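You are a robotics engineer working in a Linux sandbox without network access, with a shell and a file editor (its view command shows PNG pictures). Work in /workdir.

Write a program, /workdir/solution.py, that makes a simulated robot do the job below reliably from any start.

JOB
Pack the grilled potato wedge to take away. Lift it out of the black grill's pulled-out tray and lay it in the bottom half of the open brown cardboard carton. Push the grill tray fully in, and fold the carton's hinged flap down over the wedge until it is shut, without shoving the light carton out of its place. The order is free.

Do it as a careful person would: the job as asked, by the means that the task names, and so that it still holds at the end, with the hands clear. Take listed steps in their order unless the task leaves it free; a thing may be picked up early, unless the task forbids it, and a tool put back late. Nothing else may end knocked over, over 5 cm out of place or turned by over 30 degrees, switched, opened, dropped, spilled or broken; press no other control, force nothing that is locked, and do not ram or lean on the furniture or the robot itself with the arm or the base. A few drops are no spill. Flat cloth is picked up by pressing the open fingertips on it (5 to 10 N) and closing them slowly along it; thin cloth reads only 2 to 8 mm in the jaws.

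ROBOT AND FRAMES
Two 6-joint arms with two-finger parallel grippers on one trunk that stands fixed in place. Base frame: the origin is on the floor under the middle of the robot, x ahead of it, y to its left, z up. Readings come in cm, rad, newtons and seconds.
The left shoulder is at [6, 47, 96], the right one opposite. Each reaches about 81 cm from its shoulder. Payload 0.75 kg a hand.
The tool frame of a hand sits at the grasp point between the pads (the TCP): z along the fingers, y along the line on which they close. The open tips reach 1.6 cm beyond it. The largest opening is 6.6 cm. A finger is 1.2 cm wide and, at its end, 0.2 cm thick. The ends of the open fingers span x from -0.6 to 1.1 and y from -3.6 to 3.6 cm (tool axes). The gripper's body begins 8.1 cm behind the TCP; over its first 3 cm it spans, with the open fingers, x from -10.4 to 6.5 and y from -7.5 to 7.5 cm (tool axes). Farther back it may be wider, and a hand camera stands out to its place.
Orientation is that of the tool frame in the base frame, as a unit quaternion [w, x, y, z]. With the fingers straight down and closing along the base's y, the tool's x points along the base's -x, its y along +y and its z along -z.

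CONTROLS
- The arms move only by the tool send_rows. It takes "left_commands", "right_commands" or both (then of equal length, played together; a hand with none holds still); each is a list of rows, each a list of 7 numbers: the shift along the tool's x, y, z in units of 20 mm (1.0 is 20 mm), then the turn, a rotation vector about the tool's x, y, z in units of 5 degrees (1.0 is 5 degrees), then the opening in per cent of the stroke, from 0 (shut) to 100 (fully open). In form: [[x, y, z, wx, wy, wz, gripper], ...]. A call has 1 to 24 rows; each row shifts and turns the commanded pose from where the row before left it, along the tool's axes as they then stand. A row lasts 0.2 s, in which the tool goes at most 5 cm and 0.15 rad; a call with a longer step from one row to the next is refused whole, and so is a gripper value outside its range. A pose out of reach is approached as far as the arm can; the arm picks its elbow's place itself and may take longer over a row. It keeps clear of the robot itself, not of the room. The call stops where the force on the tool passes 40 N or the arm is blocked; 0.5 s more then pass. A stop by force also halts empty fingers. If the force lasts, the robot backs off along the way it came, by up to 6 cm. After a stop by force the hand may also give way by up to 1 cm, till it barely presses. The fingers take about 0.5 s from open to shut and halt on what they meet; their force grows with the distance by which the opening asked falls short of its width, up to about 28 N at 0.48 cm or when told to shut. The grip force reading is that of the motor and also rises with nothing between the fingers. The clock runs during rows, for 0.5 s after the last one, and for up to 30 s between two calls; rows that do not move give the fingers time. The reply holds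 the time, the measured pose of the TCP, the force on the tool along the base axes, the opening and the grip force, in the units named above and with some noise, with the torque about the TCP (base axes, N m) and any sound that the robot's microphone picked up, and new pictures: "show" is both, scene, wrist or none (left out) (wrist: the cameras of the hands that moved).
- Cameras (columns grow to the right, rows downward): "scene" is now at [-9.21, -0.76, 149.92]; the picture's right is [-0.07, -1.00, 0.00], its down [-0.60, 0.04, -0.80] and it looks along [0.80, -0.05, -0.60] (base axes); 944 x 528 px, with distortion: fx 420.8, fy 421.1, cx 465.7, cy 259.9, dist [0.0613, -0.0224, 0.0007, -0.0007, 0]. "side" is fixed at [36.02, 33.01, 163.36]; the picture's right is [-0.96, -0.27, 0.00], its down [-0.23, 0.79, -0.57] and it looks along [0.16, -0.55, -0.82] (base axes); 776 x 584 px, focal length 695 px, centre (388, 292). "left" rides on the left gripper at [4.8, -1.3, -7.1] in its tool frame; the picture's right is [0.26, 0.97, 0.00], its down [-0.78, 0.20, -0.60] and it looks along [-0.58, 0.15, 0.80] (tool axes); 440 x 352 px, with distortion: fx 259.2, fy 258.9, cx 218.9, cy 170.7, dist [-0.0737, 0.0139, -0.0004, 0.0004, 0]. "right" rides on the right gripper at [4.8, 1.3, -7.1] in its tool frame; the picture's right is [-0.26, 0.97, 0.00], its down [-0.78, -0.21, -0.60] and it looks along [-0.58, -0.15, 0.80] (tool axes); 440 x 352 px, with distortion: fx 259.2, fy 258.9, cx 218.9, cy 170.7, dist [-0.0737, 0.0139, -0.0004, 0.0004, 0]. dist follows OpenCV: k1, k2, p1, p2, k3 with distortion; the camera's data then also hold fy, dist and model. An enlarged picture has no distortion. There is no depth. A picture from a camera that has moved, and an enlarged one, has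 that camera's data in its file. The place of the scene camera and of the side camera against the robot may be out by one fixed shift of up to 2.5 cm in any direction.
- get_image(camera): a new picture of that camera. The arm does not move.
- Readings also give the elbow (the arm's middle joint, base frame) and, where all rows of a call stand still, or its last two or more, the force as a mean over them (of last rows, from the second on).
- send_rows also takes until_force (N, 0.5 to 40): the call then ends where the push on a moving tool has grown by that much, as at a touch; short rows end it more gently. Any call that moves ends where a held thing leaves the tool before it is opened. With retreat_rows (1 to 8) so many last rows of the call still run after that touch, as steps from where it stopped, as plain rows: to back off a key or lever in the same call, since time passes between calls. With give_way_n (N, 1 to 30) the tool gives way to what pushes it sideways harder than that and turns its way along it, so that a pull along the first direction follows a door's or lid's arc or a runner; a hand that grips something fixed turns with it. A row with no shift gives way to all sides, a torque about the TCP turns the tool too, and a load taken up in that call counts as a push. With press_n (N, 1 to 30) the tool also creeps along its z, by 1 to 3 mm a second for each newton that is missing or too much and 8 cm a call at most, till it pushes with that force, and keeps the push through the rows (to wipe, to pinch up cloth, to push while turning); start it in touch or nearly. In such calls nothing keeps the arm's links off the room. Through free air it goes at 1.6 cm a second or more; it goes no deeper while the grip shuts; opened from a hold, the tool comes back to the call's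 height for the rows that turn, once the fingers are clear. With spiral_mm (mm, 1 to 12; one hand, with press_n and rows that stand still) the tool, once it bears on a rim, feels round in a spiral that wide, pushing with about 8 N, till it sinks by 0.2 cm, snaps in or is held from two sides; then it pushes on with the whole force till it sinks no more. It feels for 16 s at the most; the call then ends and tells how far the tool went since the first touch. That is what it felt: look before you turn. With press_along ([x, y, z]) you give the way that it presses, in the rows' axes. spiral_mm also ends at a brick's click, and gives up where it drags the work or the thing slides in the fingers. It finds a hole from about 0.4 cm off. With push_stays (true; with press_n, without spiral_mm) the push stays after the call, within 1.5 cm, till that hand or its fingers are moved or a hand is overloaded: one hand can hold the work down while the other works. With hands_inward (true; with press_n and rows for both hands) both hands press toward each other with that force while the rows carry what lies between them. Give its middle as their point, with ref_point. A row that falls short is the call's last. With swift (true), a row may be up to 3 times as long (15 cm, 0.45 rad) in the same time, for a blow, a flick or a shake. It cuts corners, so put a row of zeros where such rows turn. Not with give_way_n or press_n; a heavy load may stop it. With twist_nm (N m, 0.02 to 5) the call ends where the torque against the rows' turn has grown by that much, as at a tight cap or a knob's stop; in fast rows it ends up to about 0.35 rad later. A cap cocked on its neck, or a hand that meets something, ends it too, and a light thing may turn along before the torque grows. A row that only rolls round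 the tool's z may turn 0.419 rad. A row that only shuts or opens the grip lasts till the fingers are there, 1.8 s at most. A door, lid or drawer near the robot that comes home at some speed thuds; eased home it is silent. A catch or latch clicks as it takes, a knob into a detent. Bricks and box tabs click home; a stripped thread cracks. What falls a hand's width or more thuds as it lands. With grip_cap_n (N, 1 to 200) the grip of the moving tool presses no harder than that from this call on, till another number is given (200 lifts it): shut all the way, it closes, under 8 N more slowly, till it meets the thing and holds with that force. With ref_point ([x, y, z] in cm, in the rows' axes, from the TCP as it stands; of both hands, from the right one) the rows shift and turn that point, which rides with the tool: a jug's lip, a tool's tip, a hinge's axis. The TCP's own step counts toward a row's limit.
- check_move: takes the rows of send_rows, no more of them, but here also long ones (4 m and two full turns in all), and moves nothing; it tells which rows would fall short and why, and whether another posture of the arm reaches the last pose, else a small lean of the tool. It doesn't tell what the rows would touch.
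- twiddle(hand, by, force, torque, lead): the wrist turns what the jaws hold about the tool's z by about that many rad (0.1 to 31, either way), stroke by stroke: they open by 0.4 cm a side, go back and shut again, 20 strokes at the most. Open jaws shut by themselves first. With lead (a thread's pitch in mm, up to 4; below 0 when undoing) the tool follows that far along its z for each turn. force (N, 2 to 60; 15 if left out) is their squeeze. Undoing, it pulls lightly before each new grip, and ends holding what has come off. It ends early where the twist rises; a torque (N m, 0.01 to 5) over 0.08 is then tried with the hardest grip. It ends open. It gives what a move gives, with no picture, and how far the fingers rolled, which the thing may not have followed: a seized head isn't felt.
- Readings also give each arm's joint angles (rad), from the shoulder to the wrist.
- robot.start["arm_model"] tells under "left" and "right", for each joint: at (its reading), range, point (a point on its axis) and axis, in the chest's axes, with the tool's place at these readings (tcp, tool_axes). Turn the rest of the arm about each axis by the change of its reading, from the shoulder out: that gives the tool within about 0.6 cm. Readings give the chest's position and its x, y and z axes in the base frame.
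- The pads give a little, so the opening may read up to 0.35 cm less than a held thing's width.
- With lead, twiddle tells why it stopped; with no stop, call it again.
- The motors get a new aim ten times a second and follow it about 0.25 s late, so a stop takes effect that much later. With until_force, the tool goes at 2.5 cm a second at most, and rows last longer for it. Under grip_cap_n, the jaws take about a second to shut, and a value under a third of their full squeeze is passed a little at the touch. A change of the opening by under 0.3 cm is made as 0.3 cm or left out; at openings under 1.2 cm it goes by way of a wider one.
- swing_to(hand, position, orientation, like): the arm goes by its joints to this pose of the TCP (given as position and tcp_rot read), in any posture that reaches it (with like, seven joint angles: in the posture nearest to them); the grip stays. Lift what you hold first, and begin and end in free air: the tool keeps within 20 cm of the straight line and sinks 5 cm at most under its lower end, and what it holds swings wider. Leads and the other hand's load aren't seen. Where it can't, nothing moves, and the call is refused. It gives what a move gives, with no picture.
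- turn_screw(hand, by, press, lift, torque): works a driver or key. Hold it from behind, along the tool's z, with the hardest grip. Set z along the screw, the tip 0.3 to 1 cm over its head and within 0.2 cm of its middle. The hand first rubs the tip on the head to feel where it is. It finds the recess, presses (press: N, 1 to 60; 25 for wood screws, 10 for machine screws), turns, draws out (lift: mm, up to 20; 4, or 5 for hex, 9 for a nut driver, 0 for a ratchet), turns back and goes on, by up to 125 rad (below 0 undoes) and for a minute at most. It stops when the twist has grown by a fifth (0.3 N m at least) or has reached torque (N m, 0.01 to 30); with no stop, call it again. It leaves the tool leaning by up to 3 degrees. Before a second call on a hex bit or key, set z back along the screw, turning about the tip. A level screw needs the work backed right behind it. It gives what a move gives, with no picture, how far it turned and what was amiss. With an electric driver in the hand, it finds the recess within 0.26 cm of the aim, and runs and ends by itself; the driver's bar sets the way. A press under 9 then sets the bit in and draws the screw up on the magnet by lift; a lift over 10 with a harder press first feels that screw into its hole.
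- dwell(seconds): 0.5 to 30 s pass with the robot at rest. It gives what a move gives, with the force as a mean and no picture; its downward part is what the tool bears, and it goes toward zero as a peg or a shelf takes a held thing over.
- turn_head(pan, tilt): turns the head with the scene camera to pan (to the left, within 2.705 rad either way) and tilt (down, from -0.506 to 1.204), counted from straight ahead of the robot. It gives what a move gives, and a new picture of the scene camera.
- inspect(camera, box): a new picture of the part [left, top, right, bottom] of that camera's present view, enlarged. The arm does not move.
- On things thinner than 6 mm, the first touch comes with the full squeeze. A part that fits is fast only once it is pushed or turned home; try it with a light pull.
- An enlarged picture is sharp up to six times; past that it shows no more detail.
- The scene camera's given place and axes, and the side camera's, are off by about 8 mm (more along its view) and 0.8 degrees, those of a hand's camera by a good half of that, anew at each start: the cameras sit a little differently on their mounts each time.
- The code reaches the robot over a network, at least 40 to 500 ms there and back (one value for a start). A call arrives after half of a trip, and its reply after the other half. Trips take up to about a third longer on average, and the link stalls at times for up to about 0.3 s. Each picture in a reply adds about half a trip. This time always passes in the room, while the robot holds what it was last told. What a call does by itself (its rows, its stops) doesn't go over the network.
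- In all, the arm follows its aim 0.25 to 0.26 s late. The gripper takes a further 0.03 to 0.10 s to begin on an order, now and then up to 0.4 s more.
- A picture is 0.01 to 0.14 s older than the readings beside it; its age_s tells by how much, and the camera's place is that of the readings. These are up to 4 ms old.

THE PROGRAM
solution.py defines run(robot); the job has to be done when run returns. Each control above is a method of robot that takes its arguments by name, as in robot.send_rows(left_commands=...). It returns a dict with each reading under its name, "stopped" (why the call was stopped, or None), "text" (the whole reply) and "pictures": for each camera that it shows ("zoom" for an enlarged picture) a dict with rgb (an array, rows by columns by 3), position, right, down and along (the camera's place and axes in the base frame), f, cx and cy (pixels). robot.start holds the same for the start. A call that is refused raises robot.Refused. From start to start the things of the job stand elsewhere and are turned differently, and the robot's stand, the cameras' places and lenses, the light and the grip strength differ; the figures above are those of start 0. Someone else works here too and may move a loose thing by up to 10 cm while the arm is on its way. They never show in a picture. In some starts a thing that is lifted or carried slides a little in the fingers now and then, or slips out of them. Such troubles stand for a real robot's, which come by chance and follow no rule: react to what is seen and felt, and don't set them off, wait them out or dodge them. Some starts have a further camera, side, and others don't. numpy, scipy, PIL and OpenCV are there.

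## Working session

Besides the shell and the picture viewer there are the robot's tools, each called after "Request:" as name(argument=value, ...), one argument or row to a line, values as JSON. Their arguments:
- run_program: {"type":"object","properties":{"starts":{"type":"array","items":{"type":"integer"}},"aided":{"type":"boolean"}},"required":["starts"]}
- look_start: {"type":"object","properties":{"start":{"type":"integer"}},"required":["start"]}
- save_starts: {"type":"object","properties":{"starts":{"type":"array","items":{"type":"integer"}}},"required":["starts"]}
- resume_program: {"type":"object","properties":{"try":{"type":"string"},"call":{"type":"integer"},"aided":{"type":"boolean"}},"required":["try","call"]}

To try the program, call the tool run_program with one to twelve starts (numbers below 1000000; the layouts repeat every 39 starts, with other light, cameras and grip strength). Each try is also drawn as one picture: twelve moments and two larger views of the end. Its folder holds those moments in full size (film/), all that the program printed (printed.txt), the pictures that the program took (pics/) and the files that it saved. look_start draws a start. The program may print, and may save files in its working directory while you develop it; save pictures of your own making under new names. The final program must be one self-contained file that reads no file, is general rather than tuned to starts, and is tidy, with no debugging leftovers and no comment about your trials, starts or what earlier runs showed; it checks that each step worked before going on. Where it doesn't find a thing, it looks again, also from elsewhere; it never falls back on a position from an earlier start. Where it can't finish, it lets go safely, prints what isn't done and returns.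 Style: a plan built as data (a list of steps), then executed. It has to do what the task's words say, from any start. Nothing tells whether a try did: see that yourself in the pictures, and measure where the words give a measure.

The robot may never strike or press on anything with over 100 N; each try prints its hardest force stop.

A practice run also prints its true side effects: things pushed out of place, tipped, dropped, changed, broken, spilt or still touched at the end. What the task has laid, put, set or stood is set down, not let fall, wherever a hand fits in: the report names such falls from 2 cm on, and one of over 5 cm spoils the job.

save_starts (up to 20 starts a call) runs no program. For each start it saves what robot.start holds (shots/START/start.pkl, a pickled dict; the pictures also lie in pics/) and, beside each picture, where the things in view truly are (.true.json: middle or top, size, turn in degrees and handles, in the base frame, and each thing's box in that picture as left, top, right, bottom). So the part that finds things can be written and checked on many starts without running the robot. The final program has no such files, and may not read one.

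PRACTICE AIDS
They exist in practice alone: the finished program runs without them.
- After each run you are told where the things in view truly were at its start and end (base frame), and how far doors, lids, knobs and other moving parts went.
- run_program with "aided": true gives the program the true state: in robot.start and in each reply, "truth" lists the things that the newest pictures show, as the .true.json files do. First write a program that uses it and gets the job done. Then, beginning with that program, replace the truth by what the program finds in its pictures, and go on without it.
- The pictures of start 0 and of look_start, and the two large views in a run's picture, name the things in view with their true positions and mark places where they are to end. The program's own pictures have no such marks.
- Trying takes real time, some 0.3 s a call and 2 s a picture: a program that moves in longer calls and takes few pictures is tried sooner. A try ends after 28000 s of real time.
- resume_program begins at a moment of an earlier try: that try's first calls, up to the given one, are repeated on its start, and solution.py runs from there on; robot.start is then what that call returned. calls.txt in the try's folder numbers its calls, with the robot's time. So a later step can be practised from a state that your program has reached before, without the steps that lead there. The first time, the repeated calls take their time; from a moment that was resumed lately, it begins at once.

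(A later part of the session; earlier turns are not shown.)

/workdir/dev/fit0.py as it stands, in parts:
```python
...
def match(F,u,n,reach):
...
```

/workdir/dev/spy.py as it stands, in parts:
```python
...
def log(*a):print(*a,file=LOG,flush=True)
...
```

```bash
cd /workdir; cat src/b_vision.py
```

```text
# ------------------------------------------------------------------------------------------ vision

TAN = 0.24


class Picture:
    """A picture without distortion or colour cast, with its camera."""

    def __init__(self, data):
        rgb = data["rgb"]
        self.focal = data["f"]
        self.centre = np.array([data["cx"], data["cy"]]) - 0.5
        self.origin = np.array(data["position"], float)
        self.axes = np.array([data["right"], data["down"], data["along"]], float).T
        if data.get("dist") is not None:
            ideal = np.array([[self.focal, 0, self.centre[0]], [0, self.focal, self.centre[1]], [0, 0, 1]])
            lens = ideal.copy()
            lens[1, 1] = data["fy"]
            rgb = cv2.undistort(rgb, lens, np.array(data["dist"], float), None, ideal)
        self.rgb = rgb
        samples = rgb[::3, ::3].reshape(-1, 3).astype(np.float32)
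        samples = samples[(samples.max(1) < 245) & (samples.min(1) > 25)]
        cast = np.log(samples / samples[:, 1:2])
        grey = cast[np.abs(cast[:, 0] - cast[:, 2]) < 0.3]
        gain = np.exp(-np.median(grey, axis=0)) if len(grey) else np.ones(3, np.float32)
        image = cv2.GaussianBlur(rgb * gain, (0, 0), 0.7)
        self.light = image[..., :2].mean(2)
        self.yellow = self.light - image[..., 2]
        self.tan = self.yellow / (self.light + 20)
        self.hidden = np.zeros(rgb.shape[:2], bool)

    def project(self, points):
        local = (points - self.origin) @ self.axes
        return self.centre + self.focal * local[..., :2] / np.maximum(local[..., 2:], 0.5)

    def cast(self, pixels, height):
        """Where the rays through these pixels meet a level plane."""
        flat = (np.asarray(pixels, float) - self.centre) / self.focal
        rays = np.concatenate([flat, np.ones_like(flat[..., :1])], -1) @ self.axes.T
        return self.origin + rays * (height - self.origin[2]) / np.minimum(rays[..., 2:], -1e-3)

    def scale(self, point):
        """Pixels to a cm at this point."""
        return self.focal / ((point - self.origin) @ self.axes[:, 2])

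    def cover(self, hulls):
        mask = np.zeros(self.hidden.shape, np.uint8)
        for hull in hulls:
            cv2.fillConvexPoly(mask, cv2.convexHull(self.project(hull).round().astype(np.int32)), 1)
        return mask > 0

    def hide(self, hulls):
        """Marks the dark pixels that parts of the robot may account for."""
        dull = cv2.dilate(np.uint8((self.tan < 0.12) & (self.light < 100)), np.ones((7, 7), np.uint8))
        self.hidden |= self.cover(hulls) & (dull > 0)


def sample(image, pixels, outside=np.nan):
    return map_coordinates(image, [pixels[..., 1], pixels[..., 0]], order=1, cval=outside)


def climb(score, start, reaches, count):
    """Maximises a score of many candidates at once on ever finer grids round the best so far."""
    best = np.array(start, float)
    for stage, reach in enumerate(reaches):
        grid = best + choices(*[np.linspace(-r, r, count if r else 1) for r in reach]).T
        values = score(grid, stage)
        best = grid[values.argmax()]
    return best, values.max()


def finger_offset(picture, half_opening):
    """How far a hand camera sits from its stated place, from the outline of the open fingers.

    The picture's camera is given in the tool frame. Returns the offset and a quality from 0 to 1.
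    """
    outline = np.array([[-1.47, 0.38, -2.5], [-0.3, 0, 1.6], [0.9, 0, 1.6], [0.9, 0.2, 1.6], [1.56, 1.65, -1.5]])
    edges = [(side, (outline[[i, i + 1]] + half_opening * Y) * [1, side, 1], count)
             for side in (1, -1) for i, count in ((0, 20), (1, 8), (3, 16))]
    shade = np.log(picture.light + 15)
    blurred = [cv2.GaussianBlur(shade, (0, 0), blur) for blur in (3, 3, 1, 1)]

    def contrast(offsets, stage):
        steps = []
        for side, ends, count in edges:
            start, end = np.moveaxis(picture.project(ends - offsets[:, None]), 1, 0)
            pixels = start[:, None] + np.linspace(0.05, 0.95, count)[:, None] * (end - start)[:, None]
            outward = side * (end - start)[:, None, ::-1] * [1, -1] / length(end - start)[:, None, None]
            reach = outward * (3 if stage < 2 else 1.2)
            steps.append(sample(blurred[stage], pixels + reach) - sample(blurred[stage], pixels - reach))
        return np.tanh(np.nan_to_num(np.concatenate(steps, 1)) / 0.3).mean(1)

    return climb(contrast, np.zeros(3), [[reach] * 3 for reach in (1.5, 0.4, 0.2, 0.06)], 11)


def silhouette(pixel_sets, spacing=4):
    """Points on the outer outline of overlapping convex shapes: two corners, a share and a normal each."""
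    orders = [cv2.convexHull(np.float32(pixels), returnPoints=False)[:, 0] for pixels in pixel_sets]
    rings = [np.float32(pixels[order]) for pixels, order in zip(pixel_sets, orders)]
    found, first = [], 0
    for pixels, order, ring in zip(pixel_sets, orders, rings):
        for i, j in zip(order, np.roll(order, -1)):
            edge = pixels[j] - pixels[i]
            count = min(round(length(edge) / spacing), 150)
            normal = edge[::-1] * [1, -1] / max(length(edge), 1e-9)
            normal *= np.sign(normal @ (pixels[i] - pixels.mean(0)))
            for share in (np.arange(count) + 0.5) / max(count, 1):
                point = tuple(map(float, pixels[i] + share * edge))
                if all(cv2.pointPolygonTest(other, point, True) < -2 for other in rings if other is not ring):
                    found.append((first + i, first + j, share, *normal))
        first += len(pixels)
    found = np.array(found).reshape(-1, 5)
    return found[:, 0].astype(int), found[:, 1].astype(int), found[:, 2:3], found[:, 3:]


def tan_edges(picture, pixels, normals, reach):
    """The edge of something tan that lies nearest along each normal, and a weight for it."""
    steps = np.arange(-reach - 3, reach + 3.01, 0.5)
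    lines = pixels[:, None] + steps[:, None] * normals[:, None]
    tan, yellow, steps = sample(picture.tan, lines), sample(picture.yellow, lines), steps[6:-6]
    drop = np.nan_to_num(yellow[:, 4:-8] - yellow[:, 8:-4])
    inside, outside = np.nan_to_num(tan[:, :-12]), np.nan_to_num(tan[:, 12:], nan=9)
    visible = sample(np.float32(picture.hidden), lines[:, 6:-6], 1) < 0.5
    merit = drop * ((inside > TAN) & (outside < inside + 0.03) & visible)
    merit *= np.clip((inside - outside) / 0.12, 0.05, 1) * np.exp(-0.7 * (steps / reach) ** 2)
    rows, best = np.arange(len(pixels)), merit.argmax(1)
    near = np.clip(best[:, None] + np.arange(-3, 4), 0, len(steps) - 1)
    peak = np.maximum(drop[rows[:, None], near] - 0.5 * drop[rows, best][:, None], 0) + 1e-9
    shift = (peak * steps[near]).sum(1) / peak.sum(1)
    strength = merit[rows, best]
    return pixels + shift[:, None] * normals, np.clip(strength / 15, 0, 1) * (strength > 3)


@dataclass(frozen=True)
class CartonFit:
    """The carton as a picture shows it; twist is the error in the camera's turn."""
    carton: Carton
    twist: np.ndarray
    matched: float
    overlap: float

    @property
    def good(self):
        return self.matched > 0.4 and self.overlap > 0.8

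    @property
    def merit(self):
        return self.matched + 2 * self.overlap


def twisted_hulls(carton, twist, pivot):
    return [pivot + (hull - pivot) @ turn(twist) for hull in carton.hulls()]


def fit_carton(picture, prior, start, spread, pivot):
    """Aligns the carton's outline with the picture.

    Start and spread hold eight numbers: the change in place, yaw and flap, and the camera's twist.
    """
    def corners(change):
        return [picture.project(hull) for hull in twisted_hulls(prior.adjusted(change), change[5:], pivot)]

    change, spread = np.array(start, float), np.array(spread, float)
    weights = np.zeros(1)
    for reach in (18, 12, 7, 4, 2.5, 2):
        i, j, share, normals = silhouette(corners(change))
        if len(share) < 20:
            break

        def outline(change):
            pixels = np.concatenate(corners(change))
            return pixels[i] * (1 - share) + pixels[j] * share

        edges, weights = tan_edges(picture, outline(change), normals, reach)
        change = least_squares(
            lambda change: np.r_[((outline(change) - edges) * normals).sum(1) * weights, 1.5 * change / spread],
            change, loss="soft_l1", f_scale=max(0.5, reach / 6), x_scale=spread, max_nfev=8).x
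    carton = prior.adjusted(change)
    model = picture.cover(twisted_hulls(carton, change[5:], pivot))
    size = int(3 * picture.scale(carton.base)) | 1
    around = cv2.dilate(np.uint8(model), np.ones((size, size), np.uint8)) > 0
    tan, visible = picture.tan > TAN, around & ~picture.hidden
    overlap = (model & tan & visible).sum() / max(((model | tan) & visible).sum(), 1)
    return CartonFit(carton, change[5:], np.mean(weights > 0.3), overlap)


def slide_to_match(picture, hull_sets, shrink=4):
    """For each shape: how well it covers the tan pixels at its best place, and the shift to there."""
    evidence = np.float32(np.where(picture.tan > TAN, 1, np.where(picture.hidden, 0, -1)))
    evidence = cv2.resize(evidence, None, fx=1 / shrink, fy=1 / shrink, interpolation=cv2.INTER_AREA)
    border = max(evidence.shape) // 3
    evidence = np.pad(evidence, border, constant_values=-0.1)
    results = []
    for hulls in hull_sets:
        shape = cv2.resize(np.float32(picture.cover(hulls)), None, fx=1 / shrink, fy=1 / shrink,
                           interpolation=cv2.INTER_AREA)
        _, merit, _, corner = cv2.minMaxLoc(cv2.matchTemplate(evidence, shape, cv2.TM_CCORR))
        results.append((merit, (np.array(corner) - border) * shrink))
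    return results


def search_carton(picture, base, flaps, height_spread):
    """The best fit of a carton that is turned any way and stands near base."""
    guesses = [Carton(base, yaw, flap) for yaw in np.radians(np.arange(0, 360, 10)) for flap in flaps]
    matches = slide_to_match(picture, [guess.hulls() for guess in guesses])
    fits, tried = [], []
    for k in np.argsort([-merit for merit, _ in matches]):
        guess = guesses[k]
        if any(abs(wrap(guess.yaw - other.yaw)) < 0.3 and abs(guess.flap - other.flap) < 0.3 for other in tried):
            continue
        tried.append(guess)
        middle = guess.middle
        moved = picture.cast(picture.project(middle) + matches[k][1], middle[2]) - middle
        spread = [3, 3, height_spread, 0.3, 0.3, 1e-4, 1e-4, 1e-4]
        fits.append(fit_carton(picture, replace(guess, base=base + moved), np.zeros(8), spread, picture.origin))
        if len(fits) == 4:
            break
    return max(fits, key=lambda fit: fit.merit)


def sight_carton(picture, carton, tcp, place_spread):
    """Fits a known carton in a hand's picture, to learn the error in the hand's place and turn."""
    spins = [picture.axes[:, 2] * angle for angle in np.linspace(-0.2, 0.2, 7)]
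    matches = slide_to_match(picture, [twisted_hulls(carton, spin, tcp) for spin in spins], shrink=2)
    fits = []
    for k in np.argsort([-merit for merit, _ in matches])[:2]:
        shift = matches[k][1] / picture.scale(carton.middle)
        start = np.r_[picture.axes[:, :2] @ shift, 0, 0, spins[k]]
        fits.append(fit_carton(picture, carton, start, [place_spread] * 3 + [1e-4, 1e-4] + [0.08] * 3, tcp))
    return max(fits, key=lambda fit: fit.merit)


def tan_patches(picture, mask):
    """The pixels of each connected patch of a mask, the largest first."""
    count, labels, stats, _ = cv2.connectedComponentsWithStats(np.uint8(mask))
    order = 1 + np.argsort(-stats[1:count, cv2.CC_STAT_AREA])
    return [np.argwhere(labels == k)[:, ::-1] for k in order[:12] if stats[k, cv2.CC_STAT_AREA] >= 15]


def grill_probes(reach):
    """Points on the grill in pairs, the first of which looks lighter, with a weight for each pair."""
    wide, deep, top = Grill.HALF_WIDTH, Grill.DEPTH, Grill.HEIGHT
    pairs = []
    for left in np.linspace(-0.9, 0.9, 14) * wide:
        pairs.append(([deep + reach, left, top], [deep - reach, left, top], 0.5))
        pairs += [([0.1, left, top], [0.1 + side * 2 * reach, left, top], 0.7) for side in (1, -1)]
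    for inward in np.linspace(0.05, 0.95, 10) * deep:
        pairs.append(([inward, -wide - reach, top], [inward, -wide + reach, top], 1))
    for side, shift, beside in itertools.product((1, -1), (-0.7, 0.7), (Z * (0.8 + reach), Y * (0.6 + reach))):
        runner = np.array(Grill.RUNNER) * [1, side, 1] + shift * Y
        pairs.append((runner, runner + beside * [1, np.sign(shift), 1], 2))
    lighter, darker, weights = (np.array(column, float) for column in zip(*pairs))
    return lighter, darker, weights / weights.sum()


def locate_grill(picture, table, near=None):
    """The grill as a dark slab with two light runner ends, and a quality from 0 to 1."""
    shade = np.log(picture.light + 10)

    def placed(points, options):
        feet = np.c_[options[:, :2], np.full(len(options), table)]
        return picture.project(feet[:, None] + points @ about(Z, -options[:, 2]))

    if near is None:
        options = choices(np.arange(30, 80, 1.5), np.arange(-60, 60, 1.5), np.arange(-0.45, 0.46, 0.075)).T
        lighter, darker, _ = grill_probes(1.5)
        edge = (lighter[:, 0] > Grill.DEPTH) | (lighter[:, 1] < -Grill.HALF_WIDTH)
        slab = choices(np.linspace(2, Grill.DEPTH - 2, 4), np.linspace(-17, 17, 6), [Grill.HEIGHT]).T
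        soft = cv2.GaussianBlur(shade, (0, 0), 2)
        merit = np.concatenate([
            np.minimum(sample(soft, placed(lighter[edge], part), 0) - sample(soft, placed(darker[edge], part), 9),
                       0.7).mean(1) - 3 * sample(soft, placed(slab, part), 9).std(1)
            for part in np.array_split(options, 16)])
        start = options[merit.argmax()]
    else:
        start = np.r_[near.front[:2], near.yaw]
    scale = picture.scale(np.r_[start[:2], table])
    stages = [(grill_probes(reach), cv2.GaussianBlur(shade, (0, 0), reach * scale / 2)) for reach in (1, 0.5, 0.3)]

    def contrast(options, stage):
        (lighter, darker, weights), image = stages[stage]
        step = sample(image, placed(lighter, options)) - sample(image, placed(darker, options))
        return np.tanh(np.nan_to_num(step) / 0.3) @ weights

    (x, y, yaw), quality = climb(contrast, start, [(3, 3, 0.12), (0.9, 0.9, 0.035), (0.4, 0.4, 0.015)], 11)
    return Grill(np.array([x, y, table]), yaw), quality


def tray_travel(picture, grill):
    """How far the tray is out, from the glints on its front rim, and how clearly they stand out."""
    travels = np.arange(-2.5, 21, 0.1)
    travel, left = choices(travels, np.linspace(-15, 15, 61))
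    points = grill.front + np.c_[-travel - Grill.TRAY_LIP, left, 0 * left + Grill.TRAY_RIM] @ grill.axes.T
    pixels = picture.project(points)
    strip = sample(np.log(picture.light + 10), pixels).reshape(len(travels), -1)
    clear = sample(np.float32(picture.hidden | (picture.tan > TAN)), pixels, 1).reshape(strip.shape) < 0.5
    ripple = np.nan_to_num(np.abs(strip[2:] - strip[:-2])) * clear[1:-1]
    profile = np.convolve(ripple.sum(1) / np.maximum(clear[1:-1].sum(1), 20), np.hanning(31) / 15, "same")
    return travels[1 + profile.argmax()], profile.max()


def measure_wedge(picture, pixels, support):
    """The wedge that these pixels show if it lies on this support, else None."""
    points = picture.cast(pixels, support + Wedge.HALF_HEIGHT)[:, :2]
    _, directions = np.linalg.eigh(np.cov(points.T))
    low, high = np.percentile(points @ directions, [0.5, 99.5], axis=0)
    width, span = high - low
    if not (3 < span < 9 and 0.9 < width < 3.8 and span > 1.4 * width):
        return None
    middle = directions @ [points.mean(0) @ directions[:, 0], (low[1] + high[1]) / 2]
    yaw = bearing(directions[:, 1])
    along, across = ((points - middle) @ about(Z, yaw)[:2, :2]).T
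    return Wedge(np.r_[middle, support], wrap(yaw + np.pi * (np.polyfit(along, across, 2)[0] > 0)), span)
```

```bash
cd /workdir; cut -c1-200 runs/017_start5/log.txt | sed -n 55,145p
```

```text
  #38 46.8 r n6 [ 43.19 -39.07  83.92] F [-0. -0. -0.] w 1.43 4.1   wedge.centre=[43.4, -39.0, 82.8]
  #39 47.5 r n1 [ 43.17 -39.09  83.91] F [-2.  0. -8.] w 1.43 4.3   wedge.centre=[43.3, -39.1, 82.8]
  #40 48.3 r n1 [ 43.18 -39.08  84.07] F [-11.  -3.   1.] w 1.43 4.3   wedge.centre=[43.4, -39.0, 82.9]
  #41 49.3 r n2 [ 43.17 -38.99  85.6 ] F [-1.  1. -9.] w 1.43 4.5   wedge.centre=[43.3, -39.0, 84.5]
  #42 50.0 r n1 [ 43.1  -38.99  85.86] F [ -3.  -0. -10.] w 1.43 4.4   wedge.centre=[43.3, -39.0, 84.7]
  #43 54.3 r n18 [ 36.85 -21.78  86.2 ] F [11.  8. -3.] w 1.43 3.9   wedge.centre=[37.1, -20.8, 85.4]
  #44 55.0 r n1 [ 36.99 -21.55  86.37] F [-10.  -7.   1.] w 1.43 4.0   wedge.centre=[37.3, -20.6, 85.6]
  #45 55.8 r n1 [ 36.96 -21.67  86.15] F [3. 3. 6.] w 1.43 4.0   wedge.centre=[37.2, -20.7, 85.4]
  #46 56.6 r n1 [ 36.93 -21.61  85.31] F [4. 2. 6.] w 1.43 4.2   wedge.centre=[37.2, -20.7, 84.5]
  #47 57.4 r n1 [ 36.91 -21.61  85.27] F [4. 0. 6.] w 1.43 3.9  
  #48 58.2 r n1 [ 36.98 -21.61  84.89] F [2. 3. 6.] w 1.43 3.8   wedge.centre=[37.3, -20.7, 84.1]
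  #49 58.9 r n1 [ 37.08 -21.57  84.74] F [-10.  -6.   2.] w 1.43 4.0   wedge.centre=[37.3, -20.6, 83.9]
  #50 60.9 r n2 [ 37.09 -21.53  84.75] F [-3. -2. -0.] w 2.42 0.0   wedge.centre=[37.2, -20.7, 83.3]
  #51 61.7 r n1 [ 37.09 -21.53  84.75] F [-2. -2. -1.] w 2.42 0.0  
  #52 62.5 r n1 [ 37.02 -21.64  84.51] F [2. 1. 7.] w 2.42 0.1  
  #53 63.3 r n1 [ 36.99 -21.7   84.29] F [3. 2. 7.] w 2.42 0.1  
  #54 64.0 r n1 [ 36.97 -21.69  84.09] F [2. 2. 6.] w 2.42 0.1  
  #55 64.8 r n1 [ 36.96 -21.67  83.89] F [3. 3. 7.] w 2.42 0.2  
  #56 65.6 r n1 [ 37.   -21.67  83.82] F [2. 2. 9.] w 2.42 0.0  
  #57 66.3 r n1 [ 37.05 -21.64  83.81] F [ 3.  1. 11.] w 2.42 0.4   wedge.centre=[37.2, -20.6, 83.3]  tray.now=16.9
  #58 67.2 r n1 [ 37.05 -21.65  83.8 ] F [ 1. -0.  1.] w 2.42 0.1  
> feel 0.91 [0.0s]
  #59 69.6 r n6 [ 37.04 -21.67  83.79] F [-2. -2. -0.] w 1.65 4.4   wedge.centre=[36.9, -20.7, 83.3]  tray.now=16.85
  #60 70.4 r n1 [ 37.03 -21.67  83.79] F [-2. -3. -0.] w 1.65 4.9  
  #61 71.6 r n3 [ 36.81 -21.6   86.06] F [ -2.  -1. -10.] w 1.65 3.3   wedge.centre=[36.7, -20.6, 85.5]
  #62 72.8 r n3 [ 36.82 -24.06  86.11] F [13.  8. -3.] w 1.63 3.9   wedge.centre=[36.8, -23.1, 85.5]
  #63 73.9 r n3 [ 36.86 -26.27  86.  ] F [12.  7. -3.] w 1.69 0.1   wedge.centre=[37.2, -25.3, 84.4]
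  #64 75.2 r n3 [ 36.95 -27.31  86.05] F [ 2. -1. -0.] w 0.09 0.0 stopped in row 2 (right hand): the held thing left the tool; the commanded pose is now the measured one ['stopped in row 2 (right hand
  #65 76.4 r n2 [ 36.89 -27.2   86.08] F [-1.  0.  1.] w 3.98 0.1  
  #66 77.6 r n3 [ 36.87 -27.12  88.23] F [ -1.  -1. -10.] w 3.98 0.0  
  #67 78.7 r n3 [ 36.93 -27.24  90.53] F [ -2.   1. -10.] w 3.98 0.1  
  #68 79.9 r n3 [ 36.8  -27.19  92.79] F [ -0.  -2. -10.] w 3.98 0.1  
  #69 81.1 r n3 [ 36.84 -27.29  95.03] F [ -1.  -0. -10.] w 3.98 0.1  
  #70 81.8 r n1 [ 36.86 -27.29  95.07] F [ -0.   0. -10.] w 3.98 0.1  
> wedge_in Wedge([ 37.17 -24.98  82.15], 1.56, 5.46) [0.0s]
  #71 83.5 r n2 [ 36.87 -27.35  95.09] F [-1. -3.  0.] w 6.6 0.1  
  #72 84.7 r n3 [ 36.86 -25.04  94.92] F [-11.  -8.  -4.] w 6.6 0.1  
  #73 85.4 r n1 [ 36.67 -24.99  94.61] F [2. 1. 3.] w 6.6 0.1  
  #74 86.2 r n1 [ 36.64 -25.    94.58] F [1. 0. 3.] w 6.6 0.1  
> wedge_in Wedge([ 37.35 -25.7   82.15], 1.58, 6.20) [0.0s]
  #75 87.4 r n2 [ 36.58 -25.03  94.53] F [2. 1. 5.] w 2.68 0.0  
  #76 88.4 r n2 [ 36.74 -25.37  92.74] F [2. 3. 7.] w 2.68 0.1  
  #77 89.4 r n2 [ 36.79 -25.48  90.95] F [2. 3. 7.] w 2.68 0.0  
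  #78 90.3 r n2 [ 36.87 -25.68  89.08] F [2. 3. 6.] w 2.68 0.0  
  #79 91.1 r n1 [ 36.87 -25.7   89.04] F [2. 2. 6.] w 2.68 0.0  
> wedge_in Wedge([ 37.37 -25.78  82.15], 1.58, 6.24) [0.0s]
  #80 92.1 r n2 [ 36.9  -25.66  87.72] F [2. 1. 6.] w 2.68 0.0  
  #81 93.2 r n2 [ 36.9  -25.73  86.37] F [2. 2. 6.] w 2.68 0.0  
  #82 94.0 r n1 [ 36.99 -25.84  86.23] F [3. 2. 5.] w 2.68 0.1  
> wedge_in Wedge([ 37.41 -25.79  82.15], 1.60, 6.21) [0.0s]
> approach_wedge Move([ 37.14 -25.34  83.94   1.56   0.17  -0.  ], [0. 0. 1.], 2.70, 0, 0) [0.2s]
  #83 95.0 r n2 [ 37.1  -25.72  84.54] F [3. 3. 7.] w 2.68 0.0  
  #84 95.8 r n1 [ 37.05 -25.78  84.28] F [1. 2. 5.] w 2.68 0.1  
  #85 96.5 r n1 [ 37.   -25.83  84.14] F [3. 3. 6.] w 2.68 0.1  
  #86 97.3 r n1 [ 37.02 -25.81  83.98] F [3. 2. 7.] w 2.68 0.1  
  #87 98.0 r n1 [ 37.03 -25.8   83.76] F [2. 2. 9.] w 2.68 0.3  
  #88 98.8 r n1 [ 37.1  -25.78  83.8 ] F [-0.  1. 13.] w 2.68 0.1   wedge.centre=[37.3, -25.1, 82.7]  tray.now=16.78
  #89 99.6 r n1 [ 37.09 -25.77  83.78] F [-2. -1.  0.] w 2.66 0.1    tray.now=16.77
> feel 0.78 [0.0s]
  #90 102.3 r n6 [ 37.11 -25.75  83.81] F [-1. -0.  0.] w 1.39 6.0   wedge.centre=[37.3, -25.0, 82.8]  tray.now=16.74
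  #91 103.1 r n1 [ 37.15 -25.75  83.85] F [-3. -1. -8.] w 1.39 6.5   wedge.centre=[37.3, -25.0, 82.9]
  #92 103.9 r n1 [ 37.31 -25.71  83.97] F [ -3.  -0. -10.] w 1.39 6.0   wedge.centre=[37.5, -25.0, 83.0]
  #93 104.8 r n2 [ 37.37 -25.71  85.59] F [ -1.  -1. -10.] w 1.39 6.8   wedge.centre=[37.6, -25.0, 84.6]
  #94 106.2 r n3 [ 36.92 -21.71  86.03] F [12.  9. -3.] w 1.39 6.1   wedge.centre=[37.2, -20.9, 85.2]
  #95 107.0 r n1 [ 36.91 -21.62  85.29] F [2. 3. 6.] w 1.39 5.7   wedge.centre=[37.2, -20.8, 84.4]
  #96 107.7 r n1 [ 36.9  -21.64  85.19] F [2. 1. 6.] w 1.39 5.8   wedge.centre=[37.2, -20.8, 84.3]
  #97 108.5 r n1 [ 36.91 -21.63  84.96] F [3. 0. 6.] w 1.39 6.6   wedge.centre=[37.2, -20.8, 84.1]
  #98 109.3 r n1 [ 36.92 -21.59  84.79] F [2. 1. 6.] w 1.39 5.7   wedge.centre=[37.2, -20.8, 83.9]
  #99 110.1 r n1 [ 36.94 -21.56  84.58] F [4. 1. 6.] w 1.39 6.6   wedge.centre=[37.2, -20.7, 83.7]
  #100 110.8 r n1 [ 36.95 -21.52  84.38] F [4. 2. 7.] w 1.39 6.6   wedge.centre=[37.2, -20.7, 83.5]
  #101 111.6 r n1 [ 36.95 -21.52  84.29] F [-0. -1.  8.] w 1.36 5.6   wedge.centre=[37.3, -20.7, 83.4]
  #102 112.4 r n1 [ 36.97 -21.51  84.29] F [ 1. -2. 11.] w 1.36 5.6    tray.now=16.73
  #103 113.1 r n1 [ 37.07 -21.47  84.25] F [-1. -3. 13.] w 1.36 5.4    tray.now=16.65
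  #104 113.9 r n1 [ 37.16 -21.45  84.19] F [-2. -4. 15.] w 1.39 6.0   wedge.centre=[37.4, -20.6, 83.4]  tray.now=16.55
  #105 114.7 r n1 [ 37.25 -21.42  84.19] F [ 0. -4. 17.] w 1.41 6.7   wedge.centre=[37.5, -20.6, 83.4]  tray.now=16.48
  #106 116.0 r n1 [ 37.38 -21.34  84.06] F [ 1. -2. 18.] w 1.5 5.9   wedge.centre=[37.6, -20.6, 83.4]  tray.now=16.37
  #107 117.3 r n1 [ 37.39 -21.33  83.75] F [ 0. -2. 14.] w 1.63 3.6   wedge.centre=[37.5, -20.6, 83.4]  tray.now=16.43
  #108 118.0 r n1 [ 37.38 -21.32  83.75] F [-2. -3. 18.] w 1.63 2.9  
  #109 119.0 r n1 [ 37.39 -21.28  83.75] F [-2. -1.  0.] w 1.63 3.1   wedge.centre=[37.6, -20.5, 83.4]  tray.now=16.41
> feel 1.31 [0.1s]
  #110 119.8 r n1 [ 37.43 -21.31  83.76] F [-2. -1.  2.] w 1.63 3.5   wedge.centre=[37.6, -20.6, 83.4]
  #111 121.0 r n3 [ 37.07 -21.61  85.97] F [ -0.  -2. -11.] w 1.63 3.0   wedge.centre=[37.2, -20.9, 85.6]
  #112 122.2 r n3 [ 36.91 -23.94  85.95] F [12.  9. -3.] w 1.63 3.0   wedge.centre=[37.1, -23.2, 85.6]
  #113 123.3 r n3 [ 36.97 -26.26  85.98] F [10.  8. -5.] w 1.63 3.3   wedge.centre=[37.2, -25.6, 85.6]
  #114 124.5 r n3 [ 36.94 -28.64  86.12] F [13.  6. -4.] w 1.63 3.4   wedge.centre=[37.2, -28.1, 85.7]
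  #115 126.2 r n1 [ 35.4 -28.6  86.1] F [-2. -1. -2.] w 0.0 3.1 stopped in row 1 (right hand): the held thing left the tool; the commanded pose is now the measured one ['stopped in row 1 (right hand):
  #116 127.4 r n2 [ 35.37 -28.6   86.11] F [-6. -2. -1.] w 4.0 0.1  
  #117 128.6 r n3 [ 35.34 -28.65  88.25] F [ -1.  -2. -10.] w 4.0 0.1  
  #118 129.7 r n3 [ 35.34 -28.66  90.68] F [ -1.  -2. -10.] w 4.0 0.1  
  #119 130.9 r n3 [ 35.42 -28.58  92.8 ] F [ -2.   0. -10.] w 4.0 0.0  
  #120 132.1 r n3 [ 35.4  -28.63  95.14] F [-0. -1. -9.] w 4.0 0.0  
```

```bash
cd /workdir; cut -c1-200 runs/017_start3/log.txt | tail -30; cut -c1-220 runs/017_start13/log.txt | grep -n -B8 "left the" | head -50
```

```text
  #36 55.8 r n6 [ 36.27 -35.    84.12] F [1. 1. 0.] w 1.39 2.3   wedge.centre=[36.1, -35.8, 82.7]  tray.now=16.86
  #37 57.0 r n1 [ 36.19 -34.85  84.21] F [ -0.  -1. -10.] w 1.37 2.0   wedge.centre=[36.1, -35.6, 82.8]
  #38 58.0 r n1 [ 36.15 -34.75  84.29] F [  0.  -1. -12.] w 1.37 1.1   wedge.centre=[36.0, -35.5, 82.9]
  #39 59.1 r n2 [ 36.06 -34.68  86.  ] F [  0.  -2. -11.] w 1.37 1.6   wedge.centre=[35.9, -35.4, 84.6]
  #40 62.5 r n13 [ 32.3  -19.53  86.6 ] F [-8. -9.  2.] w 1.37 1.8   wedge.centre=[32.9, -19.7, 85.6]
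  #41 63.5 r n1 [ 32.06 -19.56  86.43] F [3. 0. 7.] w 1.37 2.0   wedge.centre=[32.7, -19.8, 85.3]
  #42 64.7 r n2 [ 32.07 -19.53  85.47] F [0. 3. 6.] w 1.37 1.6   wedge.centre=[32.7, -19.7, 84.4]
  #43 65.6 r n1 [ 32.06 -19.55  85.42] F [1. 2. 7.] w 1.37 1.5   wedge.centre=[32.7, -19.8, 84.3]
  #44 66.7 r n1 [ 32.15 -19.57  85.13] F [1. 3. 7.] w 1.37 2.0   wedge.centre=[32.8, -19.8, 84.1]
  #45 67.7 r n1 [ 32.12 -19.54  84.89] F [2. 1. 7.] w 1.37 1.8   wedge.centre=[32.8, -19.8, 83.8]
  #46 69.1 r n2 [ 32.   -19.52  84.77] F [-2. -2.  4.] w 2.38 0.1   wedge.centre=[32.7, -19.8, 83.5]
  #47 70.0 r n1 [ 31.99 -19.52  84.75] F [-2. -3.  3.] w 2.38 0.1  
  #48 71.1 r n1 [ 31.98 -19.39  84.53] F [1. 2. 7.] w 2.38 0.1  
  #49 72.1 r n1 [ 31.97 -19.37  84.34] F [1. 2. 7.] w 2.38 0.1  
  #50 73.1 r n1 [ 31.96 -19.4   84.15] F [3. 2. 8.] w 2.38 0.0  
  #51 74.0 r n1 [ 31.96 -19.4   83.93] F [-0.  1.  8.] w 2.35 0.0  
  #52 75.0 r n1 [ 32.04 -19.32  83.92] F [ 0.  0. 11.] w 2.35 0.1    tray.now=16.83
  #53 75.9 r n1 [ 32.03 -19.35  83.92] F [-5. -5. -0.] w 2.35 0.1    tray.now=16.82
> feel 1.00 [0.0s]
  #54 78.5 r n6 [ 32.04 -19.33  83.93] F [-2. -3.  2.] w 1.63 2.2   wedge.centre=[32.6, -19.8, 83.5]  tray.now=16.83
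  #55 79.5 r n1 [ 32.05 -19.32  83.94] F [-2. -2.  1.] w 1.63 2.6  
  #56 81.0 r n3 [ 32.15 -19.49  86.17] F [ -2.   0. -10.] w 1.66 0.0   wedge.centre=[32.8, -20.0, 83.5]  tray.now=16.82
  #57 82.5 r n3 [ 32.26 -19.91  86.34] F [-0.  1.  0.] w 0.0 22.5 stopped in row 1 (right hand): the held thing left the tool; the commanded pose is now the measured one ['stopped in row 1 (right hand
  #58 83.8 r n2 [ 32.24 -19.89  86.34] F [-0.  0.  1.] w 4.01 0.1  
  #59 85.2 r n3 [ 32.23 -19.88  88.35] F [ -0.   1. -11.] w 4.01 0.1  
  #60 86.6 r n3 [ 32.17 -19.93  90.69] F [  1.   1. -10.] w 4.01 0.0  
  #61 87.9 r n3 [ 32.21 -20.01  93.09] F [ -0.   2. -11.] w 4.01 0.1  
  #62 89.3 r n3 [ 32.25 -19.85  95.4 ] F [  1.   1. -10.] w 4.01 0.0  
  #63 90.4 r n1 [ 32.26 -19.85  95.47] F [  1.   0. -10.] w 4.01 0.1  
> wedge_in Wedge([ 34.67 -17.54  80.7 ], 1.53, 4.99) [0.0s]
48-  #32 47.5 r n1 [ 34.49 -41.44  84.06] F [2. 1. 8.] w 2.7 0.0  
49-  #33 48.4 r n1 [ 34.53 -41.43  84.02] F [-2. -1. 12.] w 2.7 0.1    tray.now=16.97
50-  #34 49.4 r n1 [ 34.54 -41.43  84.03] F [ 2. -0.  4.] w 2.7 0.2    tray.now=16.95
51-> feel 0.36 [0.0s]
52-  #35 52.1 r n6 [ 34.6  -41.37  84.04] F [-2.  0.  0.] w 1.41 3.7   wedge.centre=[34.9, -42.2, 82.7]  tray.now=16.92
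53-  #36 53.1 r n1 [ 34.6  -41.36  84.11] F [ -1.   1. -11.] w 1.39 2.9   wedge.centre=[34.9, -42.2, 82.8]
54-  #37 54.1 r n1 [ 34.62 -41.35  84.14] F [ -0.   1. -10.] w 1.39 2.7   wedge.centre=[34.9, -42.1, 82.8]
55-  #38 55.2 r n2 [ 34.63 -41.35  85.87] F [  1.   0. -12.] w 1.41 0.1   wedge.centre=[34.9, -42.2, 82.7]
56:  #39 57.0 r n8 [ 33.97 -36.67  86.22] F [-2. -0. -1.] w 0.0 0.0 stopped in row 3 (right hand): the held thing left the tool; the commanded pose is now the measured one ['stopped in row 3 (right hand): the held thing lef
--
84-  #61 82.8 r n1 [ 34.88 -41.58  84.04] F [ 0.  2. 10.] w 2.7 0.3  
85-  #62 83.7 r n1 [ 34.97 -41.55  84.04] F [ 3.  3. 16.] w 2.69 0.0   wedge.centre=[35.0, -42.2, 82.7]  tray.now=16.79
86-  #63 84.7 r n1 [ 34.97 -41.55  84.06] F [-1. -0. -2.] w 2.69 0.1  
87-> feel 0.34 [0.0s]
88-  #64 87.7 r n6 [ 34.98 -41.62  84.09] F [ 3.  2. -0.] w 1.38 5.7   wedge.centre=[35.3, -42.4, 82.7]  tray.now=16.77
89-  #65 88.6 r n1 [ 34.95 -41.68  84.13] F [  1.   1. -11.] w 1.38 5.4   wedge.centre=[35.2, -42.4, 82.8]
90-  #66 89.6 r n1 [ 34.94 -41.67  84.19] F [  0.   0. -11.] w 1.38 4.9  
91-  #67 90.8 r n2 [ 34.96 -41.66  85.76] F [  0.   1. -12.] w 1.38 5.1   wedge.centre=[35.2, -42.3, 84.4]
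92:  #68 93.9 r n9 [ 31.95 -23.63  86.82] F [-2.  0. -0.] w 0.0 25.6 stopped in row 9 (right hand): the held thing left the tool; the commanded pose is now the measured one ['stopped in row 9 (right hand): the held thing le
```

```bash
cd /workdir; cat > dev/loss.py <<'E'
import re,sys,glob
for f in sorted(glob.glob('runs/01[2-9]_*/log.txt')+glob.glob('runs/0[2-9]*/log.txt')):
    if len(sys.argv)>1 and not any(a in f for a in sys.argv[1:]):continue
    out=[];held=None;z0=None;wz=None;prev=None
    for l in open(f):
        m=re.match(r'\s+#(\d+) ([\d.]+) (\w) n(\d+) \[(.*?)\] F \[.*?\] w ([\d.]+) ([\d.-]+)',l)
        if not m:continue
        c=re.search(r'wedge.centre=\[(.*?)\]',l)
        if c:wz=float(c.group(1).split(',')[2])
        t=float(m.group(2));w=float(m.group(6));g=float(m.group(7));p=[float(x) for x in m.group(5).split()]
        if held is None:
            if 1.0<w<1.9 and g>0.8:held=dict(t=t,z=p[2],lift=None,d=0,p=p,n=0,w=w)
        else:
            if held['lift'] is None and p[2]>held['z']+0.8:held['lift']=t
            if held['lift'] is not None:held['d']+=sum((a-b)**2 for a,b in zip(p,held['p']))**.5;held['n']+=1
            held['p']=p
            if w<0.8 or w>2.0 or g<0.4:
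                kind='LOST' if w<0.8 else 'open' if w>2 else f'ZERO(w{w-held["w"]:+.2f})'
                if held['lift'] is not None:out.append(f"{kind}@{t-held['lift']:.0f}s/{held['d']:.0f}cm/{held['n']}c")
                else:out.append('-')
                held=None
            else:held['w']=w
    print(f[5:-8],' '.join(out))
E
python3 dev/loss.py; cat dev/x2.py | head -70
```

```text
012_start13 LOST@0s/1cm/1c open@23s/3cm/21c LOST@0s/1cm/1c open@24s/50cm/22c LOST@12s/30cm/11c LOST@14s/34cm/12c LOST@12s/24cm/11c open@23s/49cm/20c open@22s/47cm/19c open@27s/91cm/21c LOST@15s/50cm/11c LOST@4s/12cm/4c
012_start3 open@22s/4cm/20c open@22s/4cm/20c open@22s/4cm/20c open@21s/48cm/19c open@22s/48cm/20c open@21s/48cm/19c LOST@2s/3cm/2c ZERO(w-0.10)@5s/10cm/5c ZERO(w-0.60)@1s/3cm/2c LOST@18s/63cm/13c LOST@20s/70cm/15c open@27s/91cm/21c
012_start5 open@18s/4cm/19c ZERO(w+0.02)@0s/1cm/1c open@18s/4cm/19c open@18s/47cm/19c open@18s/47cm/19c open@18s/47cm/19c ZERO(w+0.02)@1s/3cm/2c open@20s/49cm/21c open@20s/47cm/21c open@22s/91cm/20c open@24s/92cm/20c open@24s/92cm/21c
012_start8 
013_start13 LOST@0s/2cm/1c LOST@2s/2cm/2c LOST@0s/1cm/1c LOST@0s/1cm/1c LOST@0s/1cm/1c LOST@0s/1cm/1c LOST@2s/2cm/2c LOST@0s/1cm/1c LOST@0s/1cm/1c LOST@0s/1cm/1c open@21s/51cm/19c LOST@0s/1cm/1c LOST@0s/1cm/1c LOST@0s/1cm/1c LOST@0s/1cm/1c open@25s/53cm/21c LOST@0s/1cm/1c LOST@0s/1cm/1c
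013_start3 open@22s/51cm/19c open@21s/50cm/19c LOST@0s/1cm/1c LOST@0s/1cm/1c open@22s/48cm/20c LOST@13s/30cm/12c LOST@0s/1cm/1c open@22s/48cm/20c open@22s/50cm/20c open@24s/49cm/21c LOST@0s/1cm/1c LOST@10s/22cm/9c ZERO(w-0.12)@2s/5cm/3c LOST@0s/1cm/1c LOST@0s/1cm/1c LOST@2s/4cm/2c LOST@2s/3cm/2c LOST@0s/1cm/1c open@22s/48cm/20c open@22s/49cm/20c LOST@6s/10cm/6c
013_start5 LOST@2s/6cm/2c open@18s/50cm/19c LOST@0s/2cm/1c LOST@0s/1cm/1c ZERO(w-0.15)@4s/12cm/5c open@19s/49cm/19c LOST@3s/7cm/3c open@18s/47cm/19c open@18s/47cm/19c LOST@12s/33cm/12c LOST@0s/2cm/1c open@18s/48cm/19c ZERO(w-0.11)@1s/4cm/2c LOST@0s/2cm/1c open@18s/45cm/19c open@19s/47cm/20c LOST@3s/5cm/4c LOST@0s/2cm/1c LOST@16s/43cm/17c LOST@3s/8cm/3c LOST@0s/2cm/1c
014_start13 LOST@0s/1cm/1c LOST@0s/1cm/1c LOST@8s/17cm/7c open@22s/50cm/20c LOST@0s/2cm/1c LOST@0s/1cm/1c LOST@0s/1cm/1c open@23s/52cm/20c LOST@18s/44cm/15c LOST@0s/1cm/1c LOST@0s/1cm/1c LOST@0s/1cm/1c open@24s/51cm/21c open@23s/52cm/20c LOST@0s/1cm/1c
014_start5 open@18s/49cm/19c ZERO(w+0.00)@1s/6cm/2c open@18s/47cm/19c open@17s/45cm/19c LOST@0s/2cm/1c open@18s/47cm/19c LOST@0s/1cm/1c open@17s/47cm/19c LOST@6s/17cm/7c ZERO(w-0.15)@3s/11cm/4c LOST@0s/2cm/1c open@18s/47cm/19c LOST@0s/1cm/1c open@17s/46cm/19c open@18s/46cm/19c LOST@0s/2cm/1c LOST@0s/2cm/1c LOST@8s/22cm/8c
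015_start5 open@24s/41cm/27c LOST@3s/7cm/3c ZERO(w-0.18)@2s/4cm/3c open@23s/36cm/27c
016_start13 LOST@6s/12cm/6c open@6s/4cm/7c
016_start2 
016_start3 LOST@18s/33cm/16c
016_start5 LOST@2s/4cm/2c LOST@12s/26cm/13c open@2s/3cm/3c
017_start13 ZERO(w+0.02)@0s/2cm/1c LOST@3s/20cm/2c open@10s/11cm/10c open@56s/101cm/50c
017_start3 open@10s/19cm/8c ZERO(w+0.03)@0s/2cm/1c
017_start5 open@12s/22cm/10c ZERO(w+0.06)@2s/7cm/3c LOST@21s/19cm/23c open@8s/10cm/9c open@43s/91cm/49c
import sys,random,json;sys.path.insert(0,'/workdir/dev')
from spy import *
from prog import *
def quiet(f,*a):
    try:f(*a);return True
    except Setback as e:return False
def touch(arm,above):
    start=arm.place;reached=[0]
    for k in range(1,16):
        arm.follow(shifted(above,-Z*k*.2)[None],learn=False);reached.append(start[2]-arm.place[2])
        if k>1 and k*.2-reached[-1]>0.1 and reached[-1]-reached[-2]<0.08:break
    return reached[-1],k*.2-reached[-1]
def relax(arm,down):
    place=arm.read_place-down*Z;frame=arm.read_frame
    shift,swing=place-arm.aim[0],Rotation.from_matrix(arm.aim[1].T@frame).as_rotvec()
    row=[*(arm.aim[1].T@shift/2),*(np.degrees(swing)/5),100*arm.opening/STROKE]
    arm.send([[float(v) for v in row]]);arm.reset_aim();arm.aim=(place,frame)
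def run(robot):
    job=prog.Job(Spy(robot));arm=job.arms[0]
    fell=False
    cfg=json.load(open('/workdir/dev/cfg.json'))
    try:
        prog.clear_view(job);prog.survey(job)
        repick=round(TRUTH['potato wedge']['centre'][0],1) in(43.3,34.5)
        home=job.grill.at(-11,0,0)
        if cfg.get('cheese'):
            L=job.arms[1];job.align(L);job.robot.turn_head(pan=0.3,tilt=1.0);c=np.array(TRUTH['white cheese piece']['centre']);log('CHEESE',TRUTH['white cheese piece'])
            job.aim_head(0,0)
            shiftw=job.carton.base-np.array(TRUTH['floor']['top'])+0.2*Z
            pose=np.r_[c+shiftw+Z*0.6,cfg['cyaw'],0,0];job.travel(L,shifted(pose,8*Z));L.look();L.glide(pose);L.grip(0,5);L.glide(shifted(pose,4*Z));P=L.pose
            try:
                for k in range(12):
                    for d in(-2*X,2*Y,-2*Y,0*X):L.follow(between(L.pose,shifted(P,d),2))
                    L.look();t=TRUTH['white cheese piece'];log('CH',np.array(t['centre'])-L.read_place,t.get('tilt'),L.width)
            except Setback as e:log('CH',e)
            L.glide(shifted(pose,.2*Z));L.grip(6.6);L.glide(shifted(pose,8*Z));job.park(L)
        for c in cfg['trials']*cfg['reps']:
            roll,cap,pitch,shift,up=c;skew=0
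            w=job.wedge_in(arm.look()) or job.find_wedge()
            job.grill=replace(job.grill,out=TRUTH['grill tray']['now'])
            opts=[]
            for fl in(0,np.pi):
                yaw=w.yaw+fl;sg=np.cos(fl)
                pt=TIP+0.6*np.sign(pitch)*X*(-1)
                pt=TIP+np.array([0.6,0,0])*np.sign(frames(np.array([0,0,0,0,pitch,0.]))[2,0]*-1)*(abs(pitch)>0.01)
                pose=arm.unwound(poses_at(w.foot+Z*1.3*abs(np.sin(roll))+shift*heading(np.array(yaw)),np.array([yaw+skew]),np.array([pitch]),np.array([-sg*roll]),pt))
                opts.append((arm.strain(pose)[0]+12*arm.crowding(pose,2.7,job.obstacles())[0]**2+0.3*abs(arm.angles(pose)[0,5]),fl,pose[0]))
            cost,_,pose=min(opts)
            if cost>8:log('noroom');continue
            g=prog.approach_wedge(job,arm,w,Move(pose,Z,2.7,0,0))
            if g is None:log('no');continue
            above=shifted(g.pose,1.0*Z);arm.glide(above)
            r,over=touch(arm,above);z0=arm.place[2]
            relax(arm,-up);arm.rest(3);z1=arm.place[2]
            quiet(arm.grip,0,cap);log('UP',round(z1-z0,2),round(arm.place[2]-z0,2))
            floor=arm.pose;to=(home-w.foot)*[1,1,0];to*=min(1,3/length(to))
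            try:
                for d in(0.1,0.25):relax(arm,-d);arm.rest(2)
                if fell:
                    arm.glide(shifted(floor,1.5*Z));arm.glide(shifted(floor,0.15*Z));arm.grip(4.0);arm.glide(shifted(floor,9*Z));print('set down again');return
                arm.glide(shifted(floor,1.5*Z));arm.glide(shifted(floor,7*Z+to));P=arm.pose
                for k in range(12):
                    for d in(-1.5*X,1.5*Y,-1.5*Y,0*X):arm.follow(between(arm.pose,shifted(P,d),2))
                arm.glide(shifted(floor,0.2*Z+to))
            except Setback as e:
                fell=arm.place[2]-floor[2]>5
            log('RES',*c,TRUTH['potato wedge'].get('tilt'))
            arm.grip(4.0);arm.glide(shifted(floor,9*Z))
            if fell and not repick:print('left lying after a fall');return
    except Exception:log(traceback.format_exc());print('failed',traceback.format_exc()[-300:])
```

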